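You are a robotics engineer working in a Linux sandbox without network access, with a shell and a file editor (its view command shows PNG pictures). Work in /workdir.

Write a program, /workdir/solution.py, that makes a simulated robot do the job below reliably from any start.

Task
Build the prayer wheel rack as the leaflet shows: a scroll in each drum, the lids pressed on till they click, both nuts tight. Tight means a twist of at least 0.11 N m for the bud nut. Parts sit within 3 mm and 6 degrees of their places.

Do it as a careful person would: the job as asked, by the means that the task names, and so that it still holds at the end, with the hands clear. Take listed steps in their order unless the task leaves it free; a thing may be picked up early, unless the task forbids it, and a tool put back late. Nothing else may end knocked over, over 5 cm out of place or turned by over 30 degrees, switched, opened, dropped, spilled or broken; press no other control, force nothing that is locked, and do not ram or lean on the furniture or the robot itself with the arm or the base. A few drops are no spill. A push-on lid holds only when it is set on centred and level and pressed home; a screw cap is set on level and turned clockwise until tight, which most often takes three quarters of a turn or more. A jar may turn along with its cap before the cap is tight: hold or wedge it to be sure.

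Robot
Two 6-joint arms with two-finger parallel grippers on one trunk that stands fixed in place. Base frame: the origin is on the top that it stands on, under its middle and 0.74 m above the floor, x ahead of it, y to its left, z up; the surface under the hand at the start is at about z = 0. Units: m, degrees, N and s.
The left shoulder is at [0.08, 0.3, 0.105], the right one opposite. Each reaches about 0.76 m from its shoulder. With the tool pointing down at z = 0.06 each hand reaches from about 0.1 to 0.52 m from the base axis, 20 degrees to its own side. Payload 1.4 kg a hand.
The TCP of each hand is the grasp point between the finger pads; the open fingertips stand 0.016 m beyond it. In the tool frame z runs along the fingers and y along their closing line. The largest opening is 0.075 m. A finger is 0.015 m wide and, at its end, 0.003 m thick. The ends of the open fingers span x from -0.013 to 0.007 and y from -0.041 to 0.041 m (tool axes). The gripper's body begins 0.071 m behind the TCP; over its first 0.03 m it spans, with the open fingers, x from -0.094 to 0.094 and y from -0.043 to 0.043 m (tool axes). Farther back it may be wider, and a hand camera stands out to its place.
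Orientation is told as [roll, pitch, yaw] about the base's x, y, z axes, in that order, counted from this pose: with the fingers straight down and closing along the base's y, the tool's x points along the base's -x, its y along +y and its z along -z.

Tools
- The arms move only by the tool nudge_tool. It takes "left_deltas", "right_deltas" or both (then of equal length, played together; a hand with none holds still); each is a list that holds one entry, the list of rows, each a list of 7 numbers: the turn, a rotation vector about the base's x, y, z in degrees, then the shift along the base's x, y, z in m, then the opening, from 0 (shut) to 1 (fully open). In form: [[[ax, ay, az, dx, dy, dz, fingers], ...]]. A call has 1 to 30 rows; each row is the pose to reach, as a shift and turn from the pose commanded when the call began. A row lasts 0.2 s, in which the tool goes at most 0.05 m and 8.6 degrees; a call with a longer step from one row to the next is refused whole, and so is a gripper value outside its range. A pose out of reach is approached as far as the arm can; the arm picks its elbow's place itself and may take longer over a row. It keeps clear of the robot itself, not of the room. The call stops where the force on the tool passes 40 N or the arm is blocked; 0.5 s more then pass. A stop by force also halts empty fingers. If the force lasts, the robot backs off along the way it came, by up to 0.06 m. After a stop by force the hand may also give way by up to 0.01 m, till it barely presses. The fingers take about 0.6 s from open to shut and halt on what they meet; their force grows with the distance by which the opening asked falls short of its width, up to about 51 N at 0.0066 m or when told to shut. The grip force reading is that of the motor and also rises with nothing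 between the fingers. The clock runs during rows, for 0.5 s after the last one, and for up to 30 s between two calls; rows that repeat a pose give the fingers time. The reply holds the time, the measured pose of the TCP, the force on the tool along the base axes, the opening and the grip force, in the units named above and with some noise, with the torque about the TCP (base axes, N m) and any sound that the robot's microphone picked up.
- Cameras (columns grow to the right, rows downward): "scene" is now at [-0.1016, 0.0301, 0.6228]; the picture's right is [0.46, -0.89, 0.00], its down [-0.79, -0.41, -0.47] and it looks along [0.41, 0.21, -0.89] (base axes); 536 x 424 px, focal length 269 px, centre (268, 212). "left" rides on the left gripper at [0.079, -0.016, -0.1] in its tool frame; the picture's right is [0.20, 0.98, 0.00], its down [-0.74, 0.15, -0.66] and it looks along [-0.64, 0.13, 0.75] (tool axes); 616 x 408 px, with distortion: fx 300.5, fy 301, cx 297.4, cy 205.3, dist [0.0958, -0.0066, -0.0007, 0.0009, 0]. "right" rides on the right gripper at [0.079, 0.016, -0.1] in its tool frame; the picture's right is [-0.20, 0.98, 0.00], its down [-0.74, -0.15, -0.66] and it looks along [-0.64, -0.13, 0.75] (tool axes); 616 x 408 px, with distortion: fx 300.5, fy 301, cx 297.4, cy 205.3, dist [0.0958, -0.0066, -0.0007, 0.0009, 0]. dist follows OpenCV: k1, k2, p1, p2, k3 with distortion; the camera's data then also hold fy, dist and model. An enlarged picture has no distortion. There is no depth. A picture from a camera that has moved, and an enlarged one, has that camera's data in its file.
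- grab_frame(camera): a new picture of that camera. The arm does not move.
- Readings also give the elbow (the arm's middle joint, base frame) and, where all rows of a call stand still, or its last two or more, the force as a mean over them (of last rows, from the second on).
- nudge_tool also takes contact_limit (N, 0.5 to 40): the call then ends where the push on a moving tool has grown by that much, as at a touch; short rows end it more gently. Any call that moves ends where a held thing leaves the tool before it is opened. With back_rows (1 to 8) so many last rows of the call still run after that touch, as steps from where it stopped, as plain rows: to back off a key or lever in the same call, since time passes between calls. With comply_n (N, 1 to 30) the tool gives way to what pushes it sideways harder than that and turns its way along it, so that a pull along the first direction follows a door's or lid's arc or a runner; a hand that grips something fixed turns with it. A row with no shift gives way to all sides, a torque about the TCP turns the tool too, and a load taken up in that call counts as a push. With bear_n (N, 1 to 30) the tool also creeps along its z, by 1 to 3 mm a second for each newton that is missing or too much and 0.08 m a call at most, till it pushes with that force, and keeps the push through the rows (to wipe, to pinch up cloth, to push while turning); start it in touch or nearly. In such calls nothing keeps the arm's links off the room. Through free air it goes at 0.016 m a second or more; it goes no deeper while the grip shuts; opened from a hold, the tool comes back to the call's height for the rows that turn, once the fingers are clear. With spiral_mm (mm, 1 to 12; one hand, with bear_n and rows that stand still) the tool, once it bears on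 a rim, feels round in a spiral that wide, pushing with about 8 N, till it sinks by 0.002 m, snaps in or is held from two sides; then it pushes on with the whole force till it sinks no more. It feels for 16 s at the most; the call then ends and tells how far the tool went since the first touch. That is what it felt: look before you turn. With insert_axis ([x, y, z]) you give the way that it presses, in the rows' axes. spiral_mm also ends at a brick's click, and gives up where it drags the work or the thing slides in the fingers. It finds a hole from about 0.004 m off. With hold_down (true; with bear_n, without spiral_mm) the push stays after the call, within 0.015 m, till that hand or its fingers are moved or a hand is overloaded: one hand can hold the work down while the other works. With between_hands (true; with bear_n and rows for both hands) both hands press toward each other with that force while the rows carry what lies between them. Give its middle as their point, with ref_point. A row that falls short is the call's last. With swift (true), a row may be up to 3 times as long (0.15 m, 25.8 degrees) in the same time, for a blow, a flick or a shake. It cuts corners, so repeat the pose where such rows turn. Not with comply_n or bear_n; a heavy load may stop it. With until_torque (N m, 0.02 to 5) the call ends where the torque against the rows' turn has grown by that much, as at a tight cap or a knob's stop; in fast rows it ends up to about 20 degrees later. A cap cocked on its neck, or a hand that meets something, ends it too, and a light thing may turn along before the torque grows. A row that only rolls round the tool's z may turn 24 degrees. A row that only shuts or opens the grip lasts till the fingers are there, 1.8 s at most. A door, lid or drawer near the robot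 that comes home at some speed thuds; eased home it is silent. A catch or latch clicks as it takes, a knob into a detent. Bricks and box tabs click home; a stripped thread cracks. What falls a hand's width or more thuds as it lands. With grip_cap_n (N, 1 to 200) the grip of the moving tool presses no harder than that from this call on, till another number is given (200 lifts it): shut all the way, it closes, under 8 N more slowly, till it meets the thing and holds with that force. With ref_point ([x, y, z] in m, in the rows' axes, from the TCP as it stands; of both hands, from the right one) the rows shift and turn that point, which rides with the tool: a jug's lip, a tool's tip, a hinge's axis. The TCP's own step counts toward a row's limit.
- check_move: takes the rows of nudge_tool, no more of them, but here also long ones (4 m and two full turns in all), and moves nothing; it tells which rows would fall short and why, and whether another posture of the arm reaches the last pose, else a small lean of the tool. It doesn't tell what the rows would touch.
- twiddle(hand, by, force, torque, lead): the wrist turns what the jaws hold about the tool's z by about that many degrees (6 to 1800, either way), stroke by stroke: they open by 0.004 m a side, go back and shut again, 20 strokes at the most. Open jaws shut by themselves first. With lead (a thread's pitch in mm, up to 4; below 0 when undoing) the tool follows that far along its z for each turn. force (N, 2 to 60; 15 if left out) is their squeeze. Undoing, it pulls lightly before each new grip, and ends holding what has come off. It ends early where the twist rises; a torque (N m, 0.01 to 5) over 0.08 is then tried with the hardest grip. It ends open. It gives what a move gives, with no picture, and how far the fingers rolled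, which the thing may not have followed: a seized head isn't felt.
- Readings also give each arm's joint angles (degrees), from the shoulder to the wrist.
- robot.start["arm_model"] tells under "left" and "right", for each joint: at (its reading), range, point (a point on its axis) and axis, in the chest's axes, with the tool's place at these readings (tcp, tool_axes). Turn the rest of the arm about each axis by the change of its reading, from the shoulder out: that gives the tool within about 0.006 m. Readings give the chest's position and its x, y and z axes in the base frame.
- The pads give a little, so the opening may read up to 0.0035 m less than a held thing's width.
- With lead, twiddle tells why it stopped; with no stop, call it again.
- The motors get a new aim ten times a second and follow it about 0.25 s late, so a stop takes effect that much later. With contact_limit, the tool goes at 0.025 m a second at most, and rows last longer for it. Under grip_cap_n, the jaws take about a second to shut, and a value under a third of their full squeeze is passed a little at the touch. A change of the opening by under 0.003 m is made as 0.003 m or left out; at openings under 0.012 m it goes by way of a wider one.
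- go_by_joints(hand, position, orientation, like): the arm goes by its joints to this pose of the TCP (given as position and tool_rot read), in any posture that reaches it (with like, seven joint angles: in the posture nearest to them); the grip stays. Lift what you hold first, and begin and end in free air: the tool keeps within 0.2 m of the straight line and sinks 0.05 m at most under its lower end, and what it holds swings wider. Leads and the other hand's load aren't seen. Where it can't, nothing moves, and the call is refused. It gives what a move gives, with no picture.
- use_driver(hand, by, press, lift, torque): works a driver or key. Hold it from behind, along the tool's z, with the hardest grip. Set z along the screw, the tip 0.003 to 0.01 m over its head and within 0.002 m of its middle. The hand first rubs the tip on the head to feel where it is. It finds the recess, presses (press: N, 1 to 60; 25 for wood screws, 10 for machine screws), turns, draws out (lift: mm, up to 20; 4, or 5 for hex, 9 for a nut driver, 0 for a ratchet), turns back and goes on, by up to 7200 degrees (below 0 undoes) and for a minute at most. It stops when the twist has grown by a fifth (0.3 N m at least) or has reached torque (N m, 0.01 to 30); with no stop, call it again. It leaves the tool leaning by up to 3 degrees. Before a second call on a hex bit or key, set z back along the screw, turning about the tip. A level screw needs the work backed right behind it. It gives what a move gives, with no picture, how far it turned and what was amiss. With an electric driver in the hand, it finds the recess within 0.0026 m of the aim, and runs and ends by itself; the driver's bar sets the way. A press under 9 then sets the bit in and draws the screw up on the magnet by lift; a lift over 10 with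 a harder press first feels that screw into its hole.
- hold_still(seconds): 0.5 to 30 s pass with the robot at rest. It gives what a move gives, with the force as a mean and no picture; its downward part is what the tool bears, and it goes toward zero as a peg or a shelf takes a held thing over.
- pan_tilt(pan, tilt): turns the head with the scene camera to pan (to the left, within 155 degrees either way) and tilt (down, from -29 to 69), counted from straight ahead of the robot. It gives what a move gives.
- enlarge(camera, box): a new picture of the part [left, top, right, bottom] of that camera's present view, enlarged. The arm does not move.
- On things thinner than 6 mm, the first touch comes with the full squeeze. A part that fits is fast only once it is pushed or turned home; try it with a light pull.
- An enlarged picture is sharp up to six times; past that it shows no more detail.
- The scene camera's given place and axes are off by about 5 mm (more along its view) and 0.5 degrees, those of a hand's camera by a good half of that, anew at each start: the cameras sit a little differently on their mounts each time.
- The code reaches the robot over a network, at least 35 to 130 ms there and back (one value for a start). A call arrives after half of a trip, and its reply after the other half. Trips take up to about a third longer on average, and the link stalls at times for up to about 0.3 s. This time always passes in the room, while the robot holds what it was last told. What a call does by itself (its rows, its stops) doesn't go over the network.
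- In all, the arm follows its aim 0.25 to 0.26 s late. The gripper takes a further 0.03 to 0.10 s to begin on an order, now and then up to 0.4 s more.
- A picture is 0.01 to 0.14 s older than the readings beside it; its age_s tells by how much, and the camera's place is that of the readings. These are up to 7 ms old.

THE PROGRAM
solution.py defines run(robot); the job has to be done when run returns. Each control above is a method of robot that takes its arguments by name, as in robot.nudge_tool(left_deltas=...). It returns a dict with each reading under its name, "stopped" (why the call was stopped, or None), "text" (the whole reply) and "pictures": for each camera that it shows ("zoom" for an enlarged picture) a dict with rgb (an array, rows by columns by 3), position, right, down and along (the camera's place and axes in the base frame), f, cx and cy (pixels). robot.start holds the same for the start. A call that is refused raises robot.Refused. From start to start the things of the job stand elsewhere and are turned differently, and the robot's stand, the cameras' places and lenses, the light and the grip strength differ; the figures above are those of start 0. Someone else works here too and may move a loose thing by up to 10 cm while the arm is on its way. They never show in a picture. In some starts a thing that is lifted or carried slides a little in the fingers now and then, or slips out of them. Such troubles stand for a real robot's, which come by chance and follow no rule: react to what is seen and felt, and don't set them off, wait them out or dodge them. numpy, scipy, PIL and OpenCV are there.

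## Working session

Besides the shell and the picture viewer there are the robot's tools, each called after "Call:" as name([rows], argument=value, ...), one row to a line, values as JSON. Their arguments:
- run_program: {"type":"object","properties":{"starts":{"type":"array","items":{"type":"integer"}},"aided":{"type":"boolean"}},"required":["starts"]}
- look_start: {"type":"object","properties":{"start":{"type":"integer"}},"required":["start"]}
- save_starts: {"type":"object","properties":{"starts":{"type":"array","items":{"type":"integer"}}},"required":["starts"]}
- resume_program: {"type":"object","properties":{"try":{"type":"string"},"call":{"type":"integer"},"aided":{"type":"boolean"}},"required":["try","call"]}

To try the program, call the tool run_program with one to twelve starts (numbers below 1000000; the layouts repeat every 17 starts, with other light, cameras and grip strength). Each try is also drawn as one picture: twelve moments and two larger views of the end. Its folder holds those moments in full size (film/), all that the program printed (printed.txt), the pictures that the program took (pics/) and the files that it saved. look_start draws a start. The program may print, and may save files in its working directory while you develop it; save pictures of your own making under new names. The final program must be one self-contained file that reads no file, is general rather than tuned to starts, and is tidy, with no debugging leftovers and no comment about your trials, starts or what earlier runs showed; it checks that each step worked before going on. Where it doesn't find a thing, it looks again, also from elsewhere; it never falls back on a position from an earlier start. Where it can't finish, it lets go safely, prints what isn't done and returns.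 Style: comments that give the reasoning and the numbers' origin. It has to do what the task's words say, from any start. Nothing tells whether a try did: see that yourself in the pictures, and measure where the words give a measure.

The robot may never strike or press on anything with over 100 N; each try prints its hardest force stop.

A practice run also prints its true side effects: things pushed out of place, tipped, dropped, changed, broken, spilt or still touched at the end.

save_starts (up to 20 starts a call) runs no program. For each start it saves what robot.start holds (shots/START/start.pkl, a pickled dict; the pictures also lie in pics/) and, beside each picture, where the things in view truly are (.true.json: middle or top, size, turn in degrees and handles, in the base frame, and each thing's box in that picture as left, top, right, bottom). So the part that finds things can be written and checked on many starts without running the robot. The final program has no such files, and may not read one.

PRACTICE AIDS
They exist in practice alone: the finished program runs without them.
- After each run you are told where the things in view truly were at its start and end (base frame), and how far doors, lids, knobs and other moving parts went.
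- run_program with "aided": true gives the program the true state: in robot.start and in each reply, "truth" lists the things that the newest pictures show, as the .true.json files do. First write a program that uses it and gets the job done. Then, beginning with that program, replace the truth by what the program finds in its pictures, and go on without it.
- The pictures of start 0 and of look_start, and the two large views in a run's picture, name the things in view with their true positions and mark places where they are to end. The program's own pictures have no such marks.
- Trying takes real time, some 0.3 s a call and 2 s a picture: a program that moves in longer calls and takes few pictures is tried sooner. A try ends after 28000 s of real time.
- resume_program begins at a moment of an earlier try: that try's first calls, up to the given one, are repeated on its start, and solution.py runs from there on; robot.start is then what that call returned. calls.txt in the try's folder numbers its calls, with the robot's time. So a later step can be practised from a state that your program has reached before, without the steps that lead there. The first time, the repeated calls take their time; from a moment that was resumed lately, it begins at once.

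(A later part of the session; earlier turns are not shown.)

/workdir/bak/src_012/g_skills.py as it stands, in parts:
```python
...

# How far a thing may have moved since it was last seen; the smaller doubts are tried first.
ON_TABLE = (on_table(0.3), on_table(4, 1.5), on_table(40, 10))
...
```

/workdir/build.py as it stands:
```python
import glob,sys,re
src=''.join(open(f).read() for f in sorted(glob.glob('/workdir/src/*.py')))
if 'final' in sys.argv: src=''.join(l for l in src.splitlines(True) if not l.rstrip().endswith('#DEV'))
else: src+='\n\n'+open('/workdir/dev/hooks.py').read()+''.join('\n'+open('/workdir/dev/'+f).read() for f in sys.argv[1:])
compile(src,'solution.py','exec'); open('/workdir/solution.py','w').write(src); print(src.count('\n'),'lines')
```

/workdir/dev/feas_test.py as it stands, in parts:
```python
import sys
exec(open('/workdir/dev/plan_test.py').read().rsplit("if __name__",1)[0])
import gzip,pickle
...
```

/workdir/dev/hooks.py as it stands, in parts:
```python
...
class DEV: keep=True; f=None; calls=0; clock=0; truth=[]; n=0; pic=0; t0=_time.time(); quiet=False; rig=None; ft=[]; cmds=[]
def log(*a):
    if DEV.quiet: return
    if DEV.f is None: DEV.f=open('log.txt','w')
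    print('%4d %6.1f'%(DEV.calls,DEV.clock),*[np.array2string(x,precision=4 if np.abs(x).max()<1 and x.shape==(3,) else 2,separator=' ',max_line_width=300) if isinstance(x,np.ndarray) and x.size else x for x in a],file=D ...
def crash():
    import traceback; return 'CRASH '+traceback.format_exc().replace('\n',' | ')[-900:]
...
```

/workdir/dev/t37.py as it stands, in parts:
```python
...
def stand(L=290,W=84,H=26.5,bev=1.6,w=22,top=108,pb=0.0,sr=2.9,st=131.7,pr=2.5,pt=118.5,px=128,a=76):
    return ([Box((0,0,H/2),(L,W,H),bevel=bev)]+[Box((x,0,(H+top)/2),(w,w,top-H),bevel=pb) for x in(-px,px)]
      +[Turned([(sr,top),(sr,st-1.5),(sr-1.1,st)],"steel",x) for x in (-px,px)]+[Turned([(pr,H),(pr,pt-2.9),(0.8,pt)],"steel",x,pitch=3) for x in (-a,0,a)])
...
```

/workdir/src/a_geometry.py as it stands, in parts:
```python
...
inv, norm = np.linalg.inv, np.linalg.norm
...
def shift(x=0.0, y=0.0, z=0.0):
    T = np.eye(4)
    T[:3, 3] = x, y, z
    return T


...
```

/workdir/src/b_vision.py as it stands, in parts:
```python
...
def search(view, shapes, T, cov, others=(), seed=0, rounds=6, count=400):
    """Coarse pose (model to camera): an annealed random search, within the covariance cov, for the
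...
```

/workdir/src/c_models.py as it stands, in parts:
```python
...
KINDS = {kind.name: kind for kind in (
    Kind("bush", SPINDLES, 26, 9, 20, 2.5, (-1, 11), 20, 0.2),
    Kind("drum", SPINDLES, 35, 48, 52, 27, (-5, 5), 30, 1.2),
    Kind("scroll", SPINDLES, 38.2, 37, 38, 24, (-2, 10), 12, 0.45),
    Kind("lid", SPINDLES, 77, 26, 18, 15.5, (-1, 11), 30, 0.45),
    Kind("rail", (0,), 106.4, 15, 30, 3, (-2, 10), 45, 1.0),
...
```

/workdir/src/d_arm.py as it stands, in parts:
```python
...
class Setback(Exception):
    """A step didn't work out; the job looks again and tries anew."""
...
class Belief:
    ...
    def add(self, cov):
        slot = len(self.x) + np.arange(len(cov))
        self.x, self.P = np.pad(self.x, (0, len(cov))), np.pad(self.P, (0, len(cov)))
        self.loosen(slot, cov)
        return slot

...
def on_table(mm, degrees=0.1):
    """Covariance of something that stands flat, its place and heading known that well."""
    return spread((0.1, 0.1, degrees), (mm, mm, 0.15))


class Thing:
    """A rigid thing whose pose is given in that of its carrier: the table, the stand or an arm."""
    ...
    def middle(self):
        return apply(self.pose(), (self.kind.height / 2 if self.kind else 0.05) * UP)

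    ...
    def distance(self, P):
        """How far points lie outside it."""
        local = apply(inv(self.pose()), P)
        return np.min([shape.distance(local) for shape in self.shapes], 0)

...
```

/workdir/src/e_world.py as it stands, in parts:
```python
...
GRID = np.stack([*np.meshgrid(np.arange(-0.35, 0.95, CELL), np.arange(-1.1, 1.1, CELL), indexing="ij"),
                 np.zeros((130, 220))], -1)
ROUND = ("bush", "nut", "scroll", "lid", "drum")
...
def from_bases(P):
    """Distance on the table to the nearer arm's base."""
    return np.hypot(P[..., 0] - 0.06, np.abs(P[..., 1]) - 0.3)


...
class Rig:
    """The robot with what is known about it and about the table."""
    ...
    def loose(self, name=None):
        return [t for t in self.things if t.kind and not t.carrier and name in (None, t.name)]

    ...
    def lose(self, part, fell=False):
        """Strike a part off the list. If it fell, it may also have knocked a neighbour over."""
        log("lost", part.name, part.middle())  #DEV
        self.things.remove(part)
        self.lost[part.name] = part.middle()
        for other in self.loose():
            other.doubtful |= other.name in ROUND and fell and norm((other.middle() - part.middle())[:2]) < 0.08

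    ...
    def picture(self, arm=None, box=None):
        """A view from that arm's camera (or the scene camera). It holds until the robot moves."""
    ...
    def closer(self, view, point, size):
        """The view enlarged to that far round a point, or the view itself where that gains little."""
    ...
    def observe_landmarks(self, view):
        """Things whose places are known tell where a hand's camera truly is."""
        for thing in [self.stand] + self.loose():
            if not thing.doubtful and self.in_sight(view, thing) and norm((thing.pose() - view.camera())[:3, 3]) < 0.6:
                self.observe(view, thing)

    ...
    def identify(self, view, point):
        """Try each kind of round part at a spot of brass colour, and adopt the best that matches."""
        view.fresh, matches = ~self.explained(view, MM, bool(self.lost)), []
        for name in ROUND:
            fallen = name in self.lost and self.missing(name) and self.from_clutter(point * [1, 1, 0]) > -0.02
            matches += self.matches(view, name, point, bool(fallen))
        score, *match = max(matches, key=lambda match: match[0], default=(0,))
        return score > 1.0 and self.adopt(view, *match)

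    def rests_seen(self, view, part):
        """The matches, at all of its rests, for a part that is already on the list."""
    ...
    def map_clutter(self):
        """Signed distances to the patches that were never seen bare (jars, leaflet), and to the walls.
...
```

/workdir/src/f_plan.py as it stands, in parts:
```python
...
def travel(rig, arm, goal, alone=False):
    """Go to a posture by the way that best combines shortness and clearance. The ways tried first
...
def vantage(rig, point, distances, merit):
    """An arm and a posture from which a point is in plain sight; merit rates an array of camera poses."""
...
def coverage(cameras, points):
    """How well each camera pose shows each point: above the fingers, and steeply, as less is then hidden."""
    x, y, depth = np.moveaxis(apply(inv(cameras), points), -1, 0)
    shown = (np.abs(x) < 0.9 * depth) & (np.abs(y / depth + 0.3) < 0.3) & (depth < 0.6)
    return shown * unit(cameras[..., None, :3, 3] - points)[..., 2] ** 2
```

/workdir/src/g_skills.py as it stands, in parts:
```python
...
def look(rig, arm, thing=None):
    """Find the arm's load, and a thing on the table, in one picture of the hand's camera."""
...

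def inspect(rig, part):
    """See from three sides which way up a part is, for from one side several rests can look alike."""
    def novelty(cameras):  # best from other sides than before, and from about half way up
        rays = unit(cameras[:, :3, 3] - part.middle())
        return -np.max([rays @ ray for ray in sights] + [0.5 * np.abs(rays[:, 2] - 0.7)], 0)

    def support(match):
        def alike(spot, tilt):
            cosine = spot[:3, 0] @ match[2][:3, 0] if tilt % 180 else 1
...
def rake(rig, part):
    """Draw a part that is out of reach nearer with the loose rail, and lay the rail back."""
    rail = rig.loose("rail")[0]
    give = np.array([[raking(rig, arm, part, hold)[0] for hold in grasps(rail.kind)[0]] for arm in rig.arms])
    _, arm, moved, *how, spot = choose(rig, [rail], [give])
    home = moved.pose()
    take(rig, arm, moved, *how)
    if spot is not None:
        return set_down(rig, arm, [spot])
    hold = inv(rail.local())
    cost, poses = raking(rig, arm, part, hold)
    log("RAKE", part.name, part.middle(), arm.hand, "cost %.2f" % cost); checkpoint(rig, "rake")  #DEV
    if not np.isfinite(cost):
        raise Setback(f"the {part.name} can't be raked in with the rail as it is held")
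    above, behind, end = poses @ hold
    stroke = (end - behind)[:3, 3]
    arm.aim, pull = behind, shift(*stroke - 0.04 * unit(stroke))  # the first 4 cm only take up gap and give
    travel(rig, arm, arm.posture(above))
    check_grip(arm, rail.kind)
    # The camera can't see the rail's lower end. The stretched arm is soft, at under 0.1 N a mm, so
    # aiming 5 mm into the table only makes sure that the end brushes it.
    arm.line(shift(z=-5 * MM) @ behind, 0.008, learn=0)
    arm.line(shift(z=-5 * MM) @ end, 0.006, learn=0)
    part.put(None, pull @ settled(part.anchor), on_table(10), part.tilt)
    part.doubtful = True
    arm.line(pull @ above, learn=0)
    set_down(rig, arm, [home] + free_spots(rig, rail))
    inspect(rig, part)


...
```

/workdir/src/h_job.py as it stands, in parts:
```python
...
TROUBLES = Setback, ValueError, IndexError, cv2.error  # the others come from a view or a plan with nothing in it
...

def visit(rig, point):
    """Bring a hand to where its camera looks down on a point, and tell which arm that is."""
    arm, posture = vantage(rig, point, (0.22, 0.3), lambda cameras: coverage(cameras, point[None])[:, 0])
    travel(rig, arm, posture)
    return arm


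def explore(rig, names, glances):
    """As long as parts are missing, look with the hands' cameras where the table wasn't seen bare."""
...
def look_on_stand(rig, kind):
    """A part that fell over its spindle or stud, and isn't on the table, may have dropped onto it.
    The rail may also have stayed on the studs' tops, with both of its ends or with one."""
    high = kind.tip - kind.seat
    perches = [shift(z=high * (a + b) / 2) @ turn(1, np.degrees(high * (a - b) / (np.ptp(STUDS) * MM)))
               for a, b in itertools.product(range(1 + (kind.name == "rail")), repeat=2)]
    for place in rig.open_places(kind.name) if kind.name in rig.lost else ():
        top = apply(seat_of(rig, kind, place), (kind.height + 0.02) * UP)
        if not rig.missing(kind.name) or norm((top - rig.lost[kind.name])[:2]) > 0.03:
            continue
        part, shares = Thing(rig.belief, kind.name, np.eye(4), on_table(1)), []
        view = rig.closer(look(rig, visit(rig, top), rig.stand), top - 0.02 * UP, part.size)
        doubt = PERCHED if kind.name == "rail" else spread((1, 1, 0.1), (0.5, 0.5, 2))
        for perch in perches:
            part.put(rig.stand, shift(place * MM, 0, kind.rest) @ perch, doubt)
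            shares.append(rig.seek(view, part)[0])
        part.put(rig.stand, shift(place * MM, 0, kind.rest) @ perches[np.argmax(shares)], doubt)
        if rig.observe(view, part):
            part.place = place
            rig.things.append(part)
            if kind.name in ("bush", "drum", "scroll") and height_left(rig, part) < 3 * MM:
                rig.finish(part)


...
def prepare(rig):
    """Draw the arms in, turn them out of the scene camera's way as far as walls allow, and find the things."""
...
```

View /tmp/o.png

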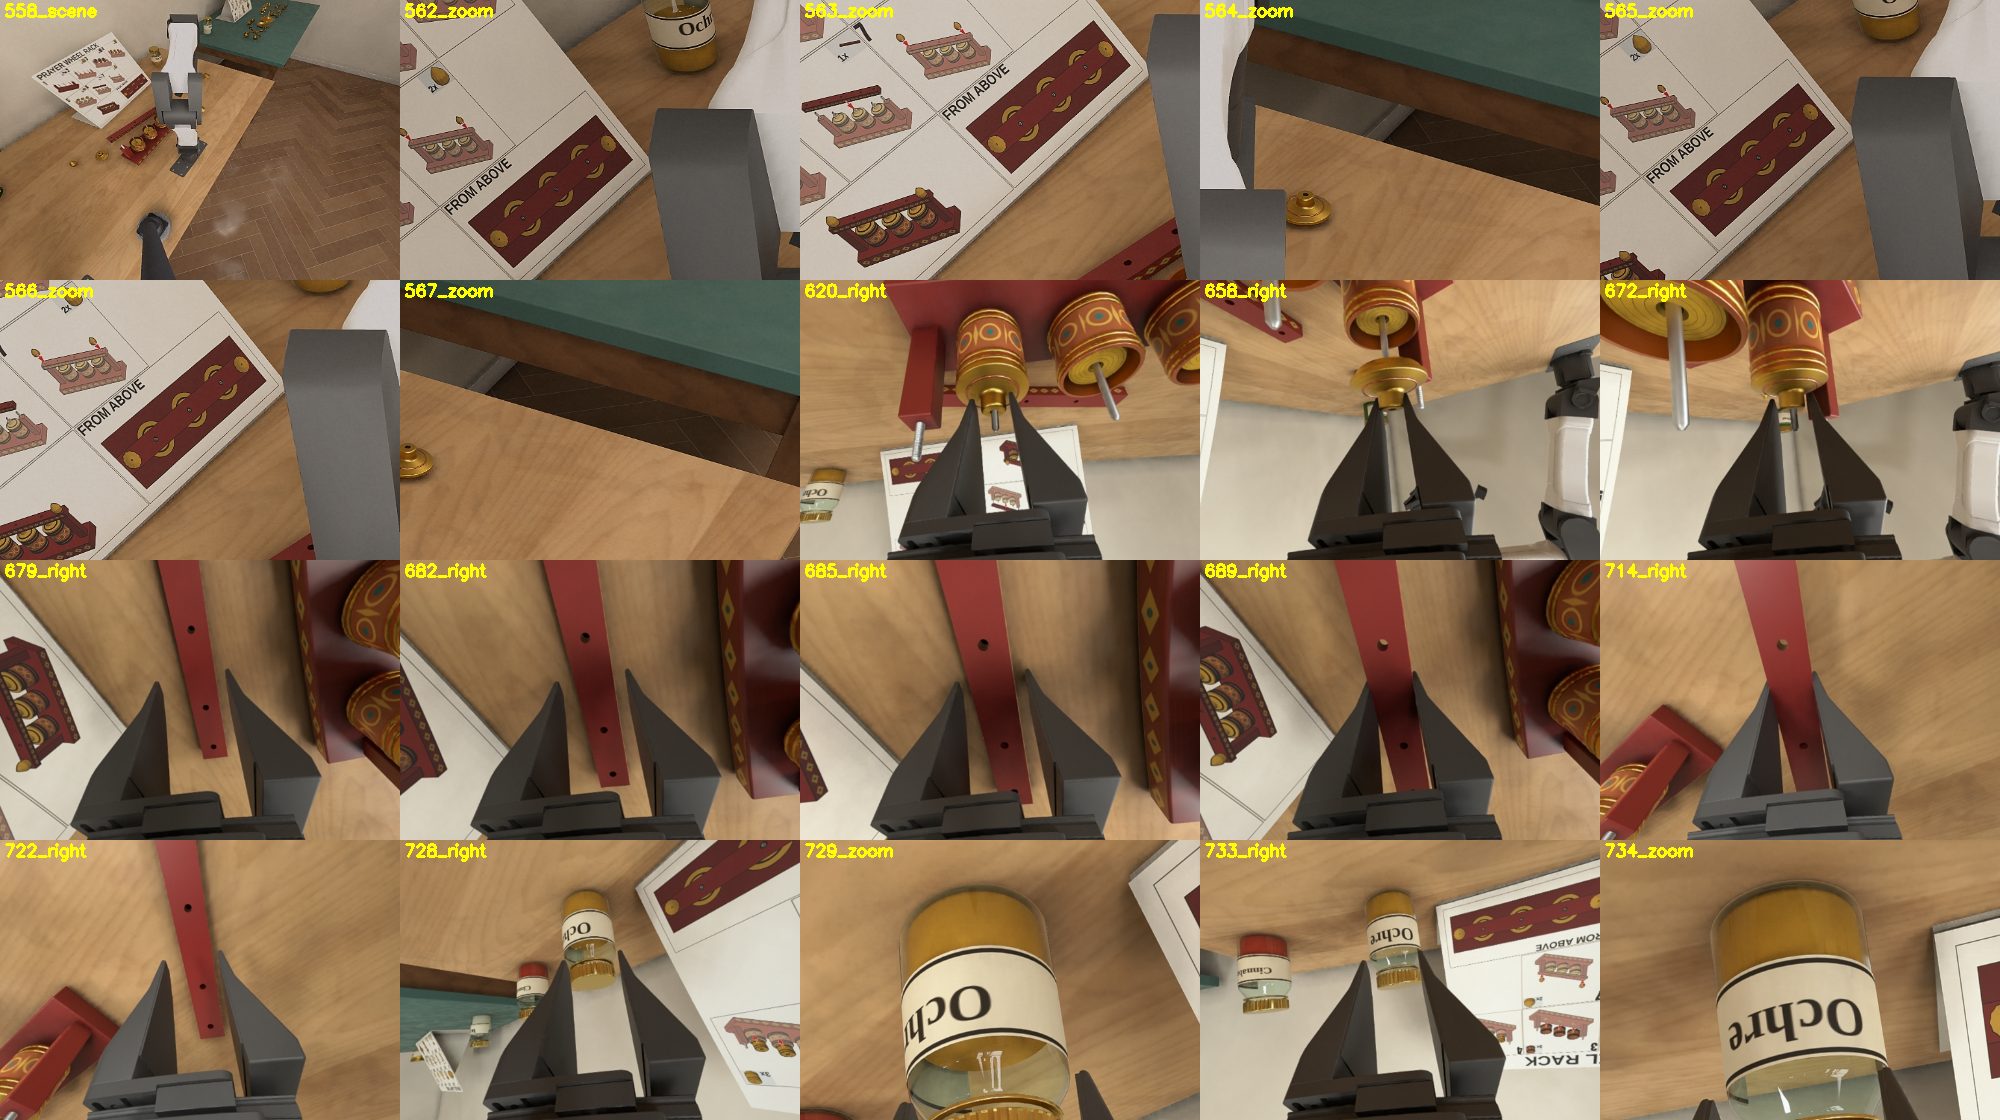

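```bash
cd /workdir; cat > dev/findstats.py <<'E'
import glob,re,json,numpy as np,collections
names={'bearing bush':'bush','wheel drum':'drum','paper scroll':'scroll','drum lid':'lid','bud nut':'nut'}
rows=[]
for f in sorted(glob.glob('runs/*/log.txt')):
    run=f.split('/')[1]; no=int(run[:3])
    m=re.search(r'start(\d+)',run)
    if no<20 or not m: continue
    L=int(m.group(1))%17; likes=[]; lost=False; cam='?'
    for line in open(f):
        m=re.search(r"like \['(\w+)'\] \[([^\]]*)\] share (\S+) fill (\S+) spill (\S+) wood (\S+)",line)
        if m: likes.append((line.split()[0],m.group(1),np.array(m.group(2).split(),float),*map(float,m.groups()[2:])))
        m=re.search(r"fit \w+ (\w+) ",line)
        if m: cam=m.group(1)
        lost|=' lost ' in line or 'SETBACK' in line
        m=re.search(r"found (\w+) \[([^\]]*)\] tilt (\S+)",line)
        if m and m.group(1) in names.values():
            p=np.array(m.group(2).split(),float)
            c=[l for l in likes[-60:] if l[1]==m.group(1) and np.linalg.norm((l[2]-p)[:2])<0.04 and l[0]==line.split()[0]]
            if c:
                b=max(c,key=lambda l:l[3]+l[4]-2*l[5])
                rows.append((run,L,m.group(1),p,b[3]+b[4]-2*b[5],b[3:],cam,lost,m.group(3)))
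runsL=collections.defaultdict(set)
for r in rows:
    if not r[7]: runsL[r[1]].add(r[0])
print(len(rows),np.percentile([r[4] for r in rows],[1,2,5,10,25,50]).round(2))
for r in sorted(rows,key=lambda r:r[4])[:75]:
    n=len({q[0] for q in rows if q[1]==r[1] and q[2]==r[2] and not q[7] and np.linalg.norm((q[3]-r[3])[:2])<0.025})
    print(r[0],'L',r[1],r[2],r[3][:2].round(3),'%.2f'%r[4],r[5],r[6],'later' if r[7] else '',r[8],f'{n}/{len(runsL[r[1]])}')
print('rare ones with higher scores')
for r in sorted(rows,key=lambda r:r[4])[75:]:
    n=len({q[0] for q in rows if q[1]==r[1] and q[2]==r[2] and not q[7] and np.linalg.norm((q[3]-r[3])[:2])<0.025})
    if not r[7] and n<0.4*len(runsL[r[1]]): print(r[0],'L',r[1],r[2],r[3][:2].round(3),'%.2f'%r[4],r[5],r[6],r[8],f'{n}/{len(runsL[r[1]])}')
E
python dev/findstats.py | cut -c1-120 | head -110
```

```text
1403 [1.25 1.32 1.39 1.47 1.57 1.67]
033_start166 L 13 bush [ 0.647 -0.816] 1.01 (0.45, 0.88, 0.16, 0.69) scene  0 1/8
044_start206 L 2 bush [ 0.195 -0.416] 1.01 (0.45, 0.92, 0.18, 0.8) scene  0 2/7
033_start167 L 14 lid [0.473 0.55 ] 1.02 (0.51, 0.71, 0.1, 0.71) scene  0 1/3
053_start2053 L 13 lid [ 0.224 -0.743] 1.02 (0.51, 0.73, 0.11, 0.76) scene  0 2/8
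053_start3403 L 3 lid [ 0.116 -0.516] 1.02 (0.49, 0.73, 0.1, 0.69) scene later 0 0/6
026_start128 L 9 scroll [0.291 0.505] 1.03 (0.47, 0.58, 0.01, 0.52) scene  0 4/4
048_start1006 L 3 lid [ 0.118 -0.514] 1.03 (0.48, 0.75, 0.1, 0.64) scene later 0 0/6
045_start206 L 2 bush [ 0.194 -0.416] 1.05 (0.45, 0.94, 0.17, 0.8) scene  0 2/7
053_start2053 L 13 lid [ 0.647 -0.823] 1.06 (0.5, 0.6, 0.02, 0.88) scene  0 1/8
053_start3430 L 13 lid [ 0.214 -0.745] 1.07 (0.59, 0.64, 0.08, 0.6) scene  0 2/8
047_start1006 L 3 lid [ 0.118 -0.515] 1.08 (0.54, 0.74, 0.1, 0.63) scene later 0 0/6
033_start195 L 8 drum [-0.101 -0.007] 1.16 (0.59, 0.57, 0.0, 1.0) scene later 90 0/9
027_start137 L 1 drum [0.423 0.046] 1.20 (0.64, 0.56, 0.0, 0.7) scene later 90 0/4
036_start196 L 9 scroll [0.287 0.508] 1.24 (0.51, 0.73, 0.0, 0.68) scene  0 4/4
027_start137 L 1 lid [ 0.335 -0.205] 1.25 (0.61, 0.64, 0.0, 0.98) scene later 138 0/4
039_start207 L 3 bush [ 0.378 -0.189] 1.25 (0.62, 0.63, 0.0, 0.94) scene  0 6/6
044_start207 L 3 bush [ 0.377 -0.189] 1.25 (0.62, 0.63, 0.0, 0.94) scene  0 6/6
053_start3403 L 3 bush [ 0.388 -0.192] 1.25 (0.57, 0.68, 0.0, 0.88) scene  0 6/6
027_start137 L 1 lid [ 0.344 -0.159] 1.26 (0.65, 0.61, 0.0, 0.99) scene later 138 4/4
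047_start1006 L 3 bush [ 0.374 -0.191] 1.26 (0.58, 0.68, 0.0, 0.9) scene  0 6/6
026_start128 L 9 drum [0.214 0.426] 1.27 (0.63, 0.64, 0.0, 0.79) scene  0 4/4
048_start1006 L 3 bush [ 0.374 -0.19 ] 1.27 (0.59, 0.68, 0.0, 0.89) scene  0 6/6
036_start187 L 0 lid [0.336 0.552] 1.28 (0.57, 0.71, 0.0, 0.59) scene  0 3/3
048_start1012 L 9 scroll [0.284 0.508] 1.28 (0.59, 0.69, 0.0, 0.75) scene  0 4/4
036_start189 L 2 scroll [ 0.338 -0.598] 1.28 (0.65, 0.63, 0.0, 0.77) scene  0 6/7
043_start5132 L 15 drum [ 0.081 -0.066] 1.30 (0.6, 0.82, 0.06, 0.91) scene  0 9/9
045_start206 L 2 lid [ 0.026 -0.557] 1.31 (0.68, 0.63, 0.0, 0.77) scene  0 7/7
028_start157 L 4 lid [ 0.075 -0.066] 1.32 (0.63, 0.69, 0.0, 1.0) scene  0 9/9
028_start157 L 4 drum [ 0.01  -0.182] 1.32 (0.72, 0.6, 0.0, 0.87) scene  0 9/9
028_start157 L 4 drum [ 0.748 -0.387] 1.32 (0.72, 0.6, 0.0, 1.0) scene  0 9/9
034_start195 L 8 drum [ 0.154 -0.003] 1.32 (0.7, 0.62, 0.0, 1.0) scene later 90 0/9
034_start195 L 8 drum [ 0.154 -0.004] 1.32 (0.7, 0.62, 0.0, 1.0) scene later 90 0/9
034_start195 L 8 drum [ 0.154 -0.004] 1.32 (0.71, 0.61, 0.0, 1.0) scene later 90 0/9
034_start195 L 8 drum [ 0.154 -0.004] 1.32 (0.71, 0.61, 0.0, 1.0) scene later 90 0/9
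034_start195 L 8 drum [ 0.155 -0.004] 1.32 (0.71, 0.61, 0.0, 1.0) scene later 90 0/9
034_start195 L 8 drum [ 0.155 -0.004] 1.32 (0.71, 0.61, 0.0, 1.0) scene later 90 0/9
034_start195 L 8 drum [ 0.155 -0.004] 1.32 (0.71, 0.61, 0.0, 1.0) scene later 90 0/9
034_start195 L 8 drum [ 0.155 -0.004] 1.32 (0.71, 0.61, 0.0, 1.0) scene later 90 0/9
028_start157 L 4 lid [ 0.568 -0.508] 1.33 (0.75, 0.58, 0.0, 1.0) scene  0 9/9
034_start195 L 8 drum [ 0.154 -0.003] 1.33 (0.71, 0.62, 0.0, 1.0) scene later 90 0/9
034_start195 L 8 drum [ 0.154 -0.004] 1.33 (0.72, 0.61, 0.0, 1.0) scene later 90 0/9
034_start195 L 8 drum [ 0.154 -0.004] 1.33 (0.71, 0.62, 0.0, 1.0) scene later 90 0/9
034_start195 L 8 drum [ 0.154 -0.004] 1.33 (0.71, 0.62, 0.0, 1.0) scene later 90 0/9
034_start195 L 8 drum [ 0.154 -0.004] 1.33 (0.7, 0.63, 0.0, 1.0) scene later 90 0/9
034_start195 L 8 drum [ 0.155 -0.004] 1.33 (0.71, 0.62, 0.0, 1.0) scene later 90 0/9
034_start195 L 8 drum [ 0.154 -0.004] 1.34 (0.73, 0.61, 0.0, 1.0) scene later 90 0/9
034_start195 L 8 drum [ 0.154 -0.004] 1.34 (0.72, 0.62, 0.0, 1.0) scene later 90 0/9
034_start195 L 8 drum [ 0.155 -0.004] 1.34 (0.72, 0.62, 0.0, 1.0) scene later 90 0/9
034_start195 L 8 drum [ 0.155 -0.004] 1.34 (0.73, 0.61, 0.0, 1.0) scene later 90 0/9
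034_start195 L 8 drum [ 0.155 -0.004] 1.34 (0.71, 0.63, 0.0, 1.0) scene later 90 0/9
047_start1012 L 9 scroll [0.284 0.508] 1.34 (0.66, 0.68, 0.0, 0.75) scene  0 4/4
034_start195 L 8 drum [ 0.155 -0.004] 1.35 (0.73, 0.62, 0.0, 1.0) scene later 90 0/9
028_start153 L 0 drum [0.127 0.564] 1.36 (0.49, 0.93, 0.03, 0.93) left  0 3/3
028_start157 L 4 drum [ 0.012 -0.179] 1.36 (0.76, 0.6, 0.0, 0.84) scene later 0 9/9
034_start195 L 8 drum [ 0.154 -0.004] 1.36 (0.74, 0.62, 0.0, 1.0) scene later 90 0/9
034_start195 L 8 drum [ 0.155 -0.004] 1.36 (0.73, 0.63, 0.0, 1.0) scene later 90 0/9
036_start203 L 16 lid [ 0.653 -0.429] 1.36 (0.64, 0.72, 0.0, 1.0) scene  0 10/10
048_start1006 L 3 drum [ 0.104 -0.489] 1.36 (0.79, 0.57, 0.0, 1.0) scene later 0 0/6
045_start1003 L 0 lid [0.338 0.552] 1.37 (0.6, 0.77, 0.0, 0.64) scene  0 3/3
048_start1006 L 3 lid [ 0.36  -0.582] 1.37 (0.62, 0.75, 0.0, 0.72) scene later 0 0/6
026_start121 L 2 drum [0.235 0.196] 1.38 (0.72, 0.66, 0.0, 1.0) scene later 90 0/7
027_start140 L 4 drum [0.33  0.015] 1.38 (0.73, 0.65, 0.0, 1.0) scene later 90 0/9
030_start178 L 8 drum [-0.073 -0.085] 1.38 (0.76, 0.62, 0.0, 0.99) scene  0 9/9
031_start159 L 6 lid [0.1   0.013] 1.38 (0.66, 0.72, 0.0, 1.0) scene  0 3/3
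039_start212 L 8 lid [ 0.688 -0.547] 1.38 (0.69, 0.69, 0.0, 1.0) scene  0 9/9
047_start1006 L 3 lid [ 0.36  -0.581] 1.38 (0.62, 0.76, 0.0, 0.73) scene later 0 0/6
047_start1015 L 12 lid [0.145 0.047] 1.38 (0.63, 0.75, 0.0, 1.0) scene  0 4/4
033_start174 L 4 drum [ 0.016 -0.174] 1.39 (0.75, 0.7, 0.03, 0.79) scene  0 9/9
043_start5116 L 16 lid [ 0.656 -0.43 ] 1.39 (0.7, 0.69, 0.0, 1.0) scene  0 10/10
043_start5132 L 15 lid [ 0.246 -0.025] 1.39 (0.71, 0.72, 0.02, 0.97) scene  0 9/9
030_start169 L 16 lid [0.247 0.016] 1.39 (0.66, 0.73, 0.0, 1.0) scene  0 10/10
033_start167 L 14 drum [0.438 0.521] 1.39 (0.72, 0.67, 0.0, 1.0) scene  0 3/3
039_start210 L 6 lid [0.099 0.018] 1.39 (0.65, 0.74, 0.0, 1.0) scene  0 3/3
047_start1006 L 3 drum [ 0.116 -0.496] 1.39 (0.72, 0.67, 0.0, 0.99) right later 0 0/6
048_start1036 L 16 lid [ 0.543 -0.47 ] 1.39 (0.72, 0.67, 0.0, 1.0) scene  0 10/10
rare ones with higher scores
031_start156 L 3 drum [ 0.464 -0.193] 1.57 (0.76, 0.81, 0.0, 0.71) scene 0 1/6
```

```bash
cd /workdir; python - <<'E'
import sys; sys.path.insert(0,'/workdir/dev'); from ed import *
sub('e_world','''# How far a thing may have moved since''','''# The likeness by which something new counts as a part. Parts score 1.2 to 1.9; what only resembles
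# one, as does the yellow powder in a jar or a drum's rim, up to 1.1.
ALIKE = 1.15
# How far a thing may have moved since''')
sub('e_world','return score > 1.0 and self.adopt','return score > ALIKE and self.adopt')
sub('h_job','''def visit(rig, point):
    """Bring a hand to where its camera looks down on a point, and tell which arm that is."""
    arm, posture = vantage(rig, point, (0.22, 0.3), lambda cameras: coverage(cameras, point[None])[:, 0])
    travel(rig, arm, posture)
    return arm


''','')
sub('h_job','look(rig, visit(rig, top), rig.stand)','look(rig, visit(rig, top, (0.22, 0.3)), rig.stand)')
sub('g_skills','''def inspect(rig, part):''','''def visit(rig, point, distances=(0.3, 0.42)):
    """Bring a hand to where its camera looks down on a point, and tell which arm that is.
    From 0.3 m on, the fingers stay clear even of a jar that stands there."""
    arm, posture = vantage(rig, point, distances, lambda cameras: coverage(cameras, point[None])[:, 0])
    travel(rig, arm, posture)
    return arm


def inspect(rig, part):''')
sub('g_skills','''and lay the rail back."""
''','''and lay the rail back.
    The stroke is made blind, so a hand's camera has to confirm first that it is that part."""
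    view = rig.picture(visit(rig, part.middle()))
    rig.observe_landmarks(view)
    if not any(match[0] > ALIKE for match in rig.rests_seen(rig.closer(view, part.middle(), 0.06), part)):
        rig.lose(part)
        raise Setback(f"what seemed a {part.name} from afar isn't confirmed from nearer")
''')
E
grep -n -A12 "^def rake" src/g_skills.py; grep -l -i " rake" runs/*/log.txt; grep -i " rake" runs/04[3-9]*/log.txt runs/05*/log.txt | cut -c1-160; ls dev; cat dev/x_prep.py
```

```text
190:def rake(rig, part):
191-    """Draw a part that is out of reach nearer with the loose rail, and lay the rail back.
192-    The stroke is made blind, so a hand's camera has to confirm first that it is that part."""
193-    view = rig.picture(visit(rig, part.middle()))
194-    rig.observe_landmarks(view)
195-    if not any(match[0] > ALIKE for match in rig.rests_seen(rig.closer(view, part.middle(), 0.06), part)):
196-        rig.lose(part)
197-        raise Setback(f"what seemed a {part.name} from afar isn't confirmed from nearer")
198-    rail = rig.loose("rail")[0]
199-    give = np.array([[raking(rig, arm, part, hold)[0] for hold in grasps(rail.kind)[0]] for arm in rig.arms])
200-    _, arm, moved, *how, spot = choose(rig, [rail], [give])
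201-    home = moved.pose()
202-    take(rig, arm, moved, *how)
runs/030_start169/log.txt
runs/030_start178/log.txt
runs/031_start186/log.txt
runs/035_start195/log.txt
runs/036_start203/log.txt
runs/044_start220/log.txt
runs/046_start1011/log.txt
runs/046_start1019/log.txt
runs/048_start1036/log.txt
runs/044_start220/log.txt: 668  550.2 RAKE nut [ 0.7871 -0.4843  0.0135] right cost 0.44
runs/044_start220/log.txt: 668  550.2 CHECKPOINT rake real 842
runs/046_start1011/log.txt: 383  296.3 RAKE drum [ 0.6724 -0.6654  0.0241] right cost 1.08
runs/046_start1011/log.txt: 383  296.3 CHECKPOINT rake real 353
runs/046_start1019/log.txt: 716  597.1 RAKE nut [ 0.7904 -0.4739  0.0135] right cost 0.58
runs/046_start1019/log.txt: 716  597.1 CHECKPOINT rake real 854
runs/048_start1036/log.txt: 656  505.6 RAKE nut [ 0.794  -0.4709  0.0135] right cost 0.66
runs/048_start1036/log.txt: 656  505.6 CHECKPOINT rake real 878
__pycache__
cal.pkl
calib.pkl
calib2.pkl
collect.py
dims.py
ed.py
endpics.py
fake.py
feas_test.py
findstats.py
fing.pkl
hooks.py
kin.py
layouts.json
lib.py
lint.py
o.png
plan_test.py
rake_test.py
roll_test.py
slides.py
t1.py
t10.py
t11.py
t12.py
t120.py
t121.py
t122.py
t13.py
t14.py
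t15.py
t16.py
t17.py
t18.py
t19.py
t2.py
t20.py
t21.py
t22.py
t23.py
t24.py
t25.py
t26.py
t27.py
t3.py
t30.py
t31.py
t32.py
t33.py
t34.py
t35.py
t36.py
t37.py
t4.py
t40.py
t41.py
t42.py
t5.py
t50.py
t51.py
t52.py
t6.py
t60.py
t61.py
t62.py
t7.py
t70.py
t71.py
t72.py
t73.py
t74.py
t75.py
t76.py
t8.py
t80.py
t81.py
t82.py
t83.py
t84.py
t9.py
t90.py
t91.py
t92.py
t93.py
turn_test.py
vis.py
x_drum.py
x_fall.py
x_fric.py
x_nut.py
x_prep.py
x_probe.py
x_rake.py
x_res.py
x_sync.py
x_tmp.py
x_wig.py
_note=Rig.note_table
def _nt(self,view):
    import gzip
    _os.makedirs('maps',exist_ok=True); pic=dict(view.picture); pic['rgb']=cv2.imencode('.png',pic['rgb'])[1]
    if self.stand:
        with gzip.open('maps/%d.pkl.gz'%DEV.calls,'wb',compresslevel=1) as f: _pk.dump((pic,self.arms.index(view.arm) if view.arm else None,dump_rig(self)),f)
    _note(self,view)
    im=np.dstack([np.maximum(self.bare*120,(self.walls<0)*255),self.bare*120,self.covered*120+(self.clutter<0)*130]).astype(np.uint8)
    cv2.imwrite('maps/%d.png'%DEV.calls,cv2.resize(im[::-1,::-1],None,fx=3,fy=3,interpolation=0))
Rig.note_table=_nt
def run(robot):
    rig=Rig(robot); DEV.keep=False
    try: prepare(rig)
    except TROUBLES as e: log('SETBACK',e,crash()); print('setback',e)
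    report(rig); checkpoint(rig,'end')
    out=[]
    for arm in rig.arms:
        Q=np.array([tucked(arm,o*SIDE[arm.hand],r) for r in (0.23,0.36) for o in (60,45,30,15,0)])
        out.append('%s q0 %.0f room %.3f park %.3f'%(arm.hand,arm.q[0],room(rig,arm,arm.q[None],OPEN,present=True)[0],room(rig,arm,Q,OPEN,present=True).max()))
    print(*out,{n:len(rig.loose(n)) for n in KINDS if len(rig.loose(n))!=len(KINDS[n].places)})
```

```bash
cd /workdir; cat > dev/x_confirm.py <<'E'
def run(robot):
    rig=Rig(robot); DEV.keep=False
    try: prepare(rig)
    except TROUBLES as e: log('SETBACK',e,crash()); print('setback',e)
    print({n:len(rig.loose(n)) for n in KINDS if len(rig.loose(n))!=len(KINDS[n].places)})
    parts=sorted([p for p in rig.loose() if p.name in ROUND],key=lambda p:-from_bases(p.middle()))[:3]
    if abs(rig.stand.middle()[1]+0.301)<0.02:
        fake=Thing(rig.belief,'lid',shift(0.645,-0.824),on_table(4,0.1)); rig.things.append(fake)
        rig.covered&=fake.distance(GRID)>0.07; rig.map_clutter(); parts=[fake]+parts
    for part in parts:
        try:
            view=rig.picture(visit(rig,part.middle())); rig.observe_landmarks(view)
            ms=rig.rests_seen(rig.closer(view,part.middle(),0.06),part)
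            print(part.name,part.middle()[:2].round(2),'d %.2f'%norm(view.camera()[:3,3]-part.middle()),'%.2f'%max([0]+[m[0] for m in ms]))
        except TROUBLES as e: print(part.name,e)
E
python build.py x_confirm.py
```

```text
2751 lines
```

Call:
run_program(starts=[4110,2053,1011,1036,3404], aided=true)

```text
start 4110: the program ran to its end; ended at 106 s after 127 calls; force stops 0; side effects: none; picture: runs/057_start4110/film.png
truly, at the start (base frame, m): wheel stand middle [0.254, -0.301, 0.066], turned -90.0 degrees; bearing bush middle [0.228, 0.029, 0.005], turned 167.0 degrees; wheel drum middle [0.06, -0.133, 0.024], turned -175.0 degrees; paper scroll middle [0.149, 0.108, 0.019], turned -88.0 degrees; bearing bush middle [0.179, -0.156, 0.005], turned -152.0 degrees; wheel drum middle [0.307, 0.103, 0.024], turned 177.0 degrees; wheel drum middle [0.201, -0.706, 0.024], turned 10.0 degrees; paper scroll middle [0.048, -0.786, 0.019], turned 135.0 degrees; top rail middle [0.382, -0.334, 0.008], turned 79.0 degrees; drum lid middle [0.374, -0.12, 0.013], turned -164.0 degrees; drum lid middle [0.292, -0.858, 0.013], turned 74.0 degrees; drum lid middle [0.176, -0.621, 0.013], turned 6.0 degrees; bud nut middle [0.437, -0.033, 0.014], turned -18.0 degrees; bud nut middle [0.295, -0.675, 0.014], turned 48.0 degrees; lid middle [0.585, 0.21, 0.065], turned -90.0 degrees; beeswax tin middle [0.585, 0.21, 0.035], turned -90.0 degrees
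truly, at the end (base frame, m): wheel stand middle [0.254, -0.301, 0.066], turned -90.0 degrees; bearing bush middle [0.228, 0.029, 0.005], turned 167.0 degrees; wheel drum middle [0.06, -0.133, 0.024], turned -175.0 degrees; paper scroll middle [0.149, 0.108, 0.019], turned -88.0 degrees; bearing bush middle [0.179, -0.156, 0.005], turned -152.0 degrees; wheel drum middle [0.307, 0.103, 0.024], turned 177.0 degrees; paper scroll middle [0.398, -0.559, 0.019], turned -13.0 degrees; wheel drum middle [0.201, -0.706, 0.024], turned 10.0 degrees; paper scroll middle [0.048, -0.786, 0.019], turned 135.0 degrees; top rail middle [0.382, -0.334, 0.008], turned 79.0 degrees; drum lid middle [0.374, -0.12, 0.013], turned -164.0 degrees; drum lid middle [0.292, -0.858, 0.013], turned 74.0 degrees; drum lid middle [0.176, -0.621, 0.013], turned 6.0 degrees; bud nut middle [0.437, -0.033, 0.014], turned -18.0 degrees; bud nut middle [0.295, -0.675, 0.014], turned 48.0 degrees; lid middle [0.585, 0.21, 0.065], turned -90.0 degrees
{}
lid [ 0.64 -0.82] d 0.42 0.00
lid [ 0.29 -0.86] d 0.30 1.57
scroll [ 0.05 -0.78] d 0.30 1.74
nut [ 0.44 -0.03] d 0.30 1.69

start 2053: the program ran to its end; ended at 98 s after 117 calls; force stops 0; side effects: none; picture: runs/057_start2053/film.png
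truly, at the start (base frame, m): wheel stand middle [0.254, -0.301, 0.066], turned -90.0 degrees; bearing bush middle [0.228, 0.029, 0.005], turned 167.0 degrees; wheel drum middle [0.06, -0.133, 0.024], turned -175.0 degrees; paper scroll middle [0.149, 0.108, 0.019], turned -88.0 degrees; bearing bush middle [0.179, -0.156, 0.005], turned -152.0 degrees; wheel drum middle [0.307, 0.103, 0.024], turned 177.0 degrees; wheel drum middle [0.201, -0.706, 0.024], turned 10.0 degrees; paper scroll middle [0.048, -0.786, 0.019], turned 135.0 degrees; top rail middle [0.382, -0.334, 0.008], turned 79.0 degrees; drum lid middle [0.374, -0.12, 0.013], turned -164.0 degrees; drum lid middle [0.292, -0.858, 0.013], turned 74.0 degrees; drum lid middle [0.176, -0.621, 0.013], turned 6.0 degrees; bud nut middle [0.437, -0.033, 0.014], turned -18.0 degrees; bud nut middle [0.295, -0.675, 0.014], turned 48.0 degrees; lid middle [0.585, 0.21, 0.065], turned -90.0 degrees; beeswax tin middle [0.585, 0.21, 0.035], turned -90.0 degrees
truly, at the end (base frame, m): wheel stand middle [0.254, -0.301, 0.066], turned -90.0 degrees; bearing bush middle [0.228, 0.029, 0.005], turned 167.0 degrees; wheel drum middle [0.06, -0.133, 0.024], turned -175.0 degrees; paper scroll middle [0.149, 0.108, 0.019], turned -88.0 degrees; bearing bush middle [0.179, -0.156, 0.005], turned -152.0 degrees; wheel drum middle [0.307, 0.103, 0.024], turned 177.0 degrees; paper scroll middle [0.398, -0.559, 0.019], turned -13.0 degrees; wheel drum middle [0.201, -0.706, 0.024], turned 10.0 degrees; paper scroll middle [0.048, -0.786, 0.019], turned 135.0 degrees; top rail middle [0.382, -0.334, 0.008], turned 79.0 degrees; drum lid middle [0.374, -0.12, 0.013], turned -164.0 degrees; drum lid middle [0.292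, -0.858, 0.013], turned 74.0 degrees; drum lid middle [0.176, -0.621, 0.013], turned 6.0 degrees; bud nut middle [0.437, -0.033, 0.014], turned -18.0 degrees; bud nut middle [0.295, -0.675, 0.014], turned 48.0 degrees; lid middle [0.585, 0.21, 0.065], turned -90.0 degrees
{}
lid [ 0.64 -0.82] d 0.42 0.00
lid [ 0.3  -0.86] d 0.30 1.52
scroll [ 0.05 -0.79] d 0.30 1.79
nut [ 0.44 -0.03] d 0.30 1.65

start 1011: the program ran to its end; ended at 77 s after 96 calls; force stops 0; side effects: none; picture: runs/057_start1011/film.png
truly, at the start (base frame, m): wheel stand middle [0.44, -0.235, 0.066], turned -49.0 degrees; bearing bush middle [0.43, -0.105, 0.005], turned 169.0 degrees; wheel drum middle [-0.072, -0.083, 0.024], turned -138.0 degrees; paper scroll middle [0.029, -0.142, 0.019], turned 66.0 degrees; bearing bush middle [0.404, -0.021, 0.005], turned -45.0 degrees; wheel drum middle [0.179, -0.06, 0.024], turned -73.0 degrees; paper scroll middle [0.583, -0.437, 0.019], turned 102.0 degrees; bearing bush middle [0.505, -0.418, 0.005], turned -164.0 degrees; wheel drum middle [0.668, -0.67, 0.024], turned 79.0 degrees; paper scroll middle [0.513, -0.482, 0.019], turned 47.0 degrees; top rail middle [0.275, -0.387, 0.008], turned 10.0 degrees; drum lid middle [0.257, 0.112, 0.013], turned 32.0 degrees; drum lid middle [0.684, -0.543, 0.013], turned -97.0 degrees; drum lid middle [0.652, -0.311, 0.013], turned -178.0 degrees; bud nut middle [0.271, -0.112, 0.014], turned 104.0 degrees; bud nut middle [0.419, -0.426, 0.014], turned 46.0 degrees
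truly, at the end (base frame, m): wheel stand middle [0.44, -0.235, 0.066], turned -49.0 degrees; bearing bush middle [0.43, -0.105, 0.005], turned 169.0 degrees; wheel drum middle [-0.072, -0.083, 0.024], turned -138.0 degrees; paper scroll middle [0.029, -0.142, 0.019], turned 66.0 degrees; bearing bush middle [0.404, -0.021, 0.005], turned -45.0 degrees; wheel drum middle [0.179, -0.06, 0.024], turned -73.0 degrees; paper scroll middle [0.583, -0.437, 0.019], turned 102.0 degrees; bearing bush middle [0.505, -0.418, 0.005], turned -164.0 degrees; wheel drum middle [0.668, -0.67, 0.024], turned 79.0 degrees; paper scroll middle [0.513, -0.482, 0.019], turned 47.0 degrees; top rail middle [0.275, -0.387, 0.008], turned 10.0 degrees; drum lid middle [0.257, 0.112, 0.013], turned 32.0 degrees; drum lid middle [0.684, -0.543, 0.013], turned -97.0 degrees; drum lid middle [0.652, -0.311, 0.013], turned -178.0 degrees; bud nut middle [0.271, -0.112, 0.014], turned 104.0 degrees; bud nut middle [0.419, -0.426, 0.014], turned 46.0 degrees
{}
drum [ 0.67 -0.66] d 0.42 1.47
lid [ 0.69 -0.54] d 0.42 1.52
lid [ 0.66 -0.31] d 0.42 1.60

start 1036: the program ran to its end; ended at 86 s after 98 calls; force stops 0; side effects: none; picture: runs/057_start1036/film.png
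truly, at the start (base frame, m): wheel stand middle [0.456, -0.239, 0.066], turned -47.0 degrees; bearing bush middle [0.358, -0.074, 0.005], turned 33.0 degrees; wheel drum middle [0.185, -0.052, 0.024], turned 60.0 degrees; paper scroll middle [0.057, -0.125, 0.019], turned -88.0 degrees; bearing bush middle [0.273, -0.042, 0.005], turned -82.0 degrees; wheel drum middle [0.428, -0.05, 0.024], turned -76.0 degrees; paper scroll middle [0.333, -0.37, 0.019], turned -31.0 degrees; bearing bush middle [0.63, -0.291, 0.005], turned -160.0 degrees; wheel drum middle [0.708, -0.567, 0.024], turned -121.0 degrees; paper scroll middle [0.462, -0.521, 0.019], turned -133.0 degrees; top rail middle [0.381, -0.28, 0.008], turned -45.0 degrees; drum lid middle [0.248, 0.018, 0.013], turned 48.0 degrees; drum lid middle [0.539, -0.471, 0.013], turned 101.0 degrees; drum lid middle [0.653, -0.432, 0.013], turned -85.0 degrees; bud nut middle [0.265, -0.358, 0.014], turned -35.0 degrees; bud nut middle [0.792, -0.472, 0.014], turned -168.0 degrees
truly, at the end (base frame, m): wheel stand middle [0.456, -0.239, 0.066], turned -47.0 degrees; bearing bush middle [0.358, -0.074, 0.005], turned 33.0 degrees; wheel drum middle [0.185, -0.052, 0.024], turned 60.0 degrees; paper scroll middle [0.057, -0.125, 0.019], turned -88.0 degrees; bearing bush middle [0.273, -0.042, 0.005], turned -82.0 degrees; wheel drum middle [0.428, -0.05, 0.024], turned -76.0 degrees; paper scroll middle [0.333, -0.37, 0.019], turned -31.0 degrees; bearing bush middle [0.63, -0.291, 0.005], turned -160.0 degrees; wheel drum middle [0.708, -0.567, 0.024], turned -121.0 degrees; paper scroll middle [0.462, -0.521, 0.019], turned -133.0 degrees; top rail middle [0.381, -0.28, 0.008], turned -45.0 degrees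; drum lid middle [0.248, 0.018, 0.013], turned 48.0 degrees; drum lid middle [0.539, -0.471, 0.013], turned 101.0 degrees; drum lid middle [0.653, -0.432, 0.013], turned -85.0 degrees; bud nut middle [0.265, -0.358, 0.014], turned -35.0 degrees; bud nut middle [0.792, -0.472, 0.014], turned -168.0 degrees
{}
nut [ 0.79 -0.47] d 0.42 1.53
drum [ 0.71 -0.57] d 0.42 1.59
lid [ 0.66 -0.43] d 0.42 1.56

start 3404: the program ran to its end; ended at 92 s after 96 calls; force stops 0; side effects: none; picture: runs/057_start3404/film.png
truly, at the start (base frame, m): wheel stand middle [0.362, -0.205, 0.066], turned -47.0 degrees; bearing bush middle [0.387, -0.111, 0.005], turned -160.0 degrees; wheel drum middle [0.16, -0.015, 0.024], turned -84.0 degrees; paper scroll middle [0.074, 0.072, 0.019], turned 55.0 degrees; bearing bush middle [0.206, -0.273, 0.005], turned 86.0 degrees; wheel drum middle [0.013, -0.175, 0.024], turned -52.0 degrees; paper scroll middle [0.301, -0.39, 0.019], turned -20.0 degrees; wheel drum middle [0.752, -0.379, 0.024], turned 121.0 degrees; paper scroll middle [0.48, -0.173, 0.019], turned -163.0 degrees; top rail middle [0.31, -0.276, 0.008], turned 136.0 degrees; drum lid middle [0.077, -0.058, 0.013], turned 176.0 degrees; drum lid middle [0.658, -0.226, 0.013], turned 98.0 degrees; drum lid middle [0.571, -0.5, 0.013], turned -127.0 degrees; bud nut middle [0.243, -0.036, 0.014], turned 117.0 degrees; bud nut middle [0.656, -0.537, 0.014], turned -126.0 degrees; lid middle [0.194, 0.421, 0.065], turned -45.0 degrees
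truly, at the end (base frame, m): wheel stand middle [0.362, -0.205, 0.066], turned -47.0 degrees; bearing bush middle [0.387, -0.111, 0.005], turned -160.0 degrees; wheel drum middle [0.16, -0.015, 0.024], turned -84.0 degrees; paper scroll middle [0.074, 0.072, 0.019], turned 55.0 degrees; bearing bush middle [0.206, -0.273, 0.005], turned 86.0 degrees; wheel drum middle [0.013, -0.175, 0.024], turned -52.0 degrees; paper scroll middle [0.301, -0.39, 0.019], turned -20.0 degrees; bearing bush middle [0.517, -0.402, 0.005], turned -88.0 degrees; wheel drum middle [0.752, -0.379, 0.024], turned 121.0 degrees; paper scroll middle [0.48, -0.173, 0.019], turned -163.0 degrees; top rail middle [0.31, -0.276, 0.008], turned 136.0 degrees; drum lid middle [0.077, -0.058, 0.013], turned 176.0 degrees; drum lid middle [0.658, -0.226, 0.013], turned 98.0 degrees; drum lid middle [0.571, -0.5, 0.013], turned -127.0 degrees; bud nut middle [0.243, -0.036, 0.014], turned 117.0 degrees; bud nut middle [0.656, -0.537, 0.014], turned -126.0 degrees
{}
drum [ 0.75 -0.38] d 0.42 1.57
nut [ 0.66 -0.54] d 0.42 1.52
lid [ 0.66 -0.22] d 0.30 1.65
```

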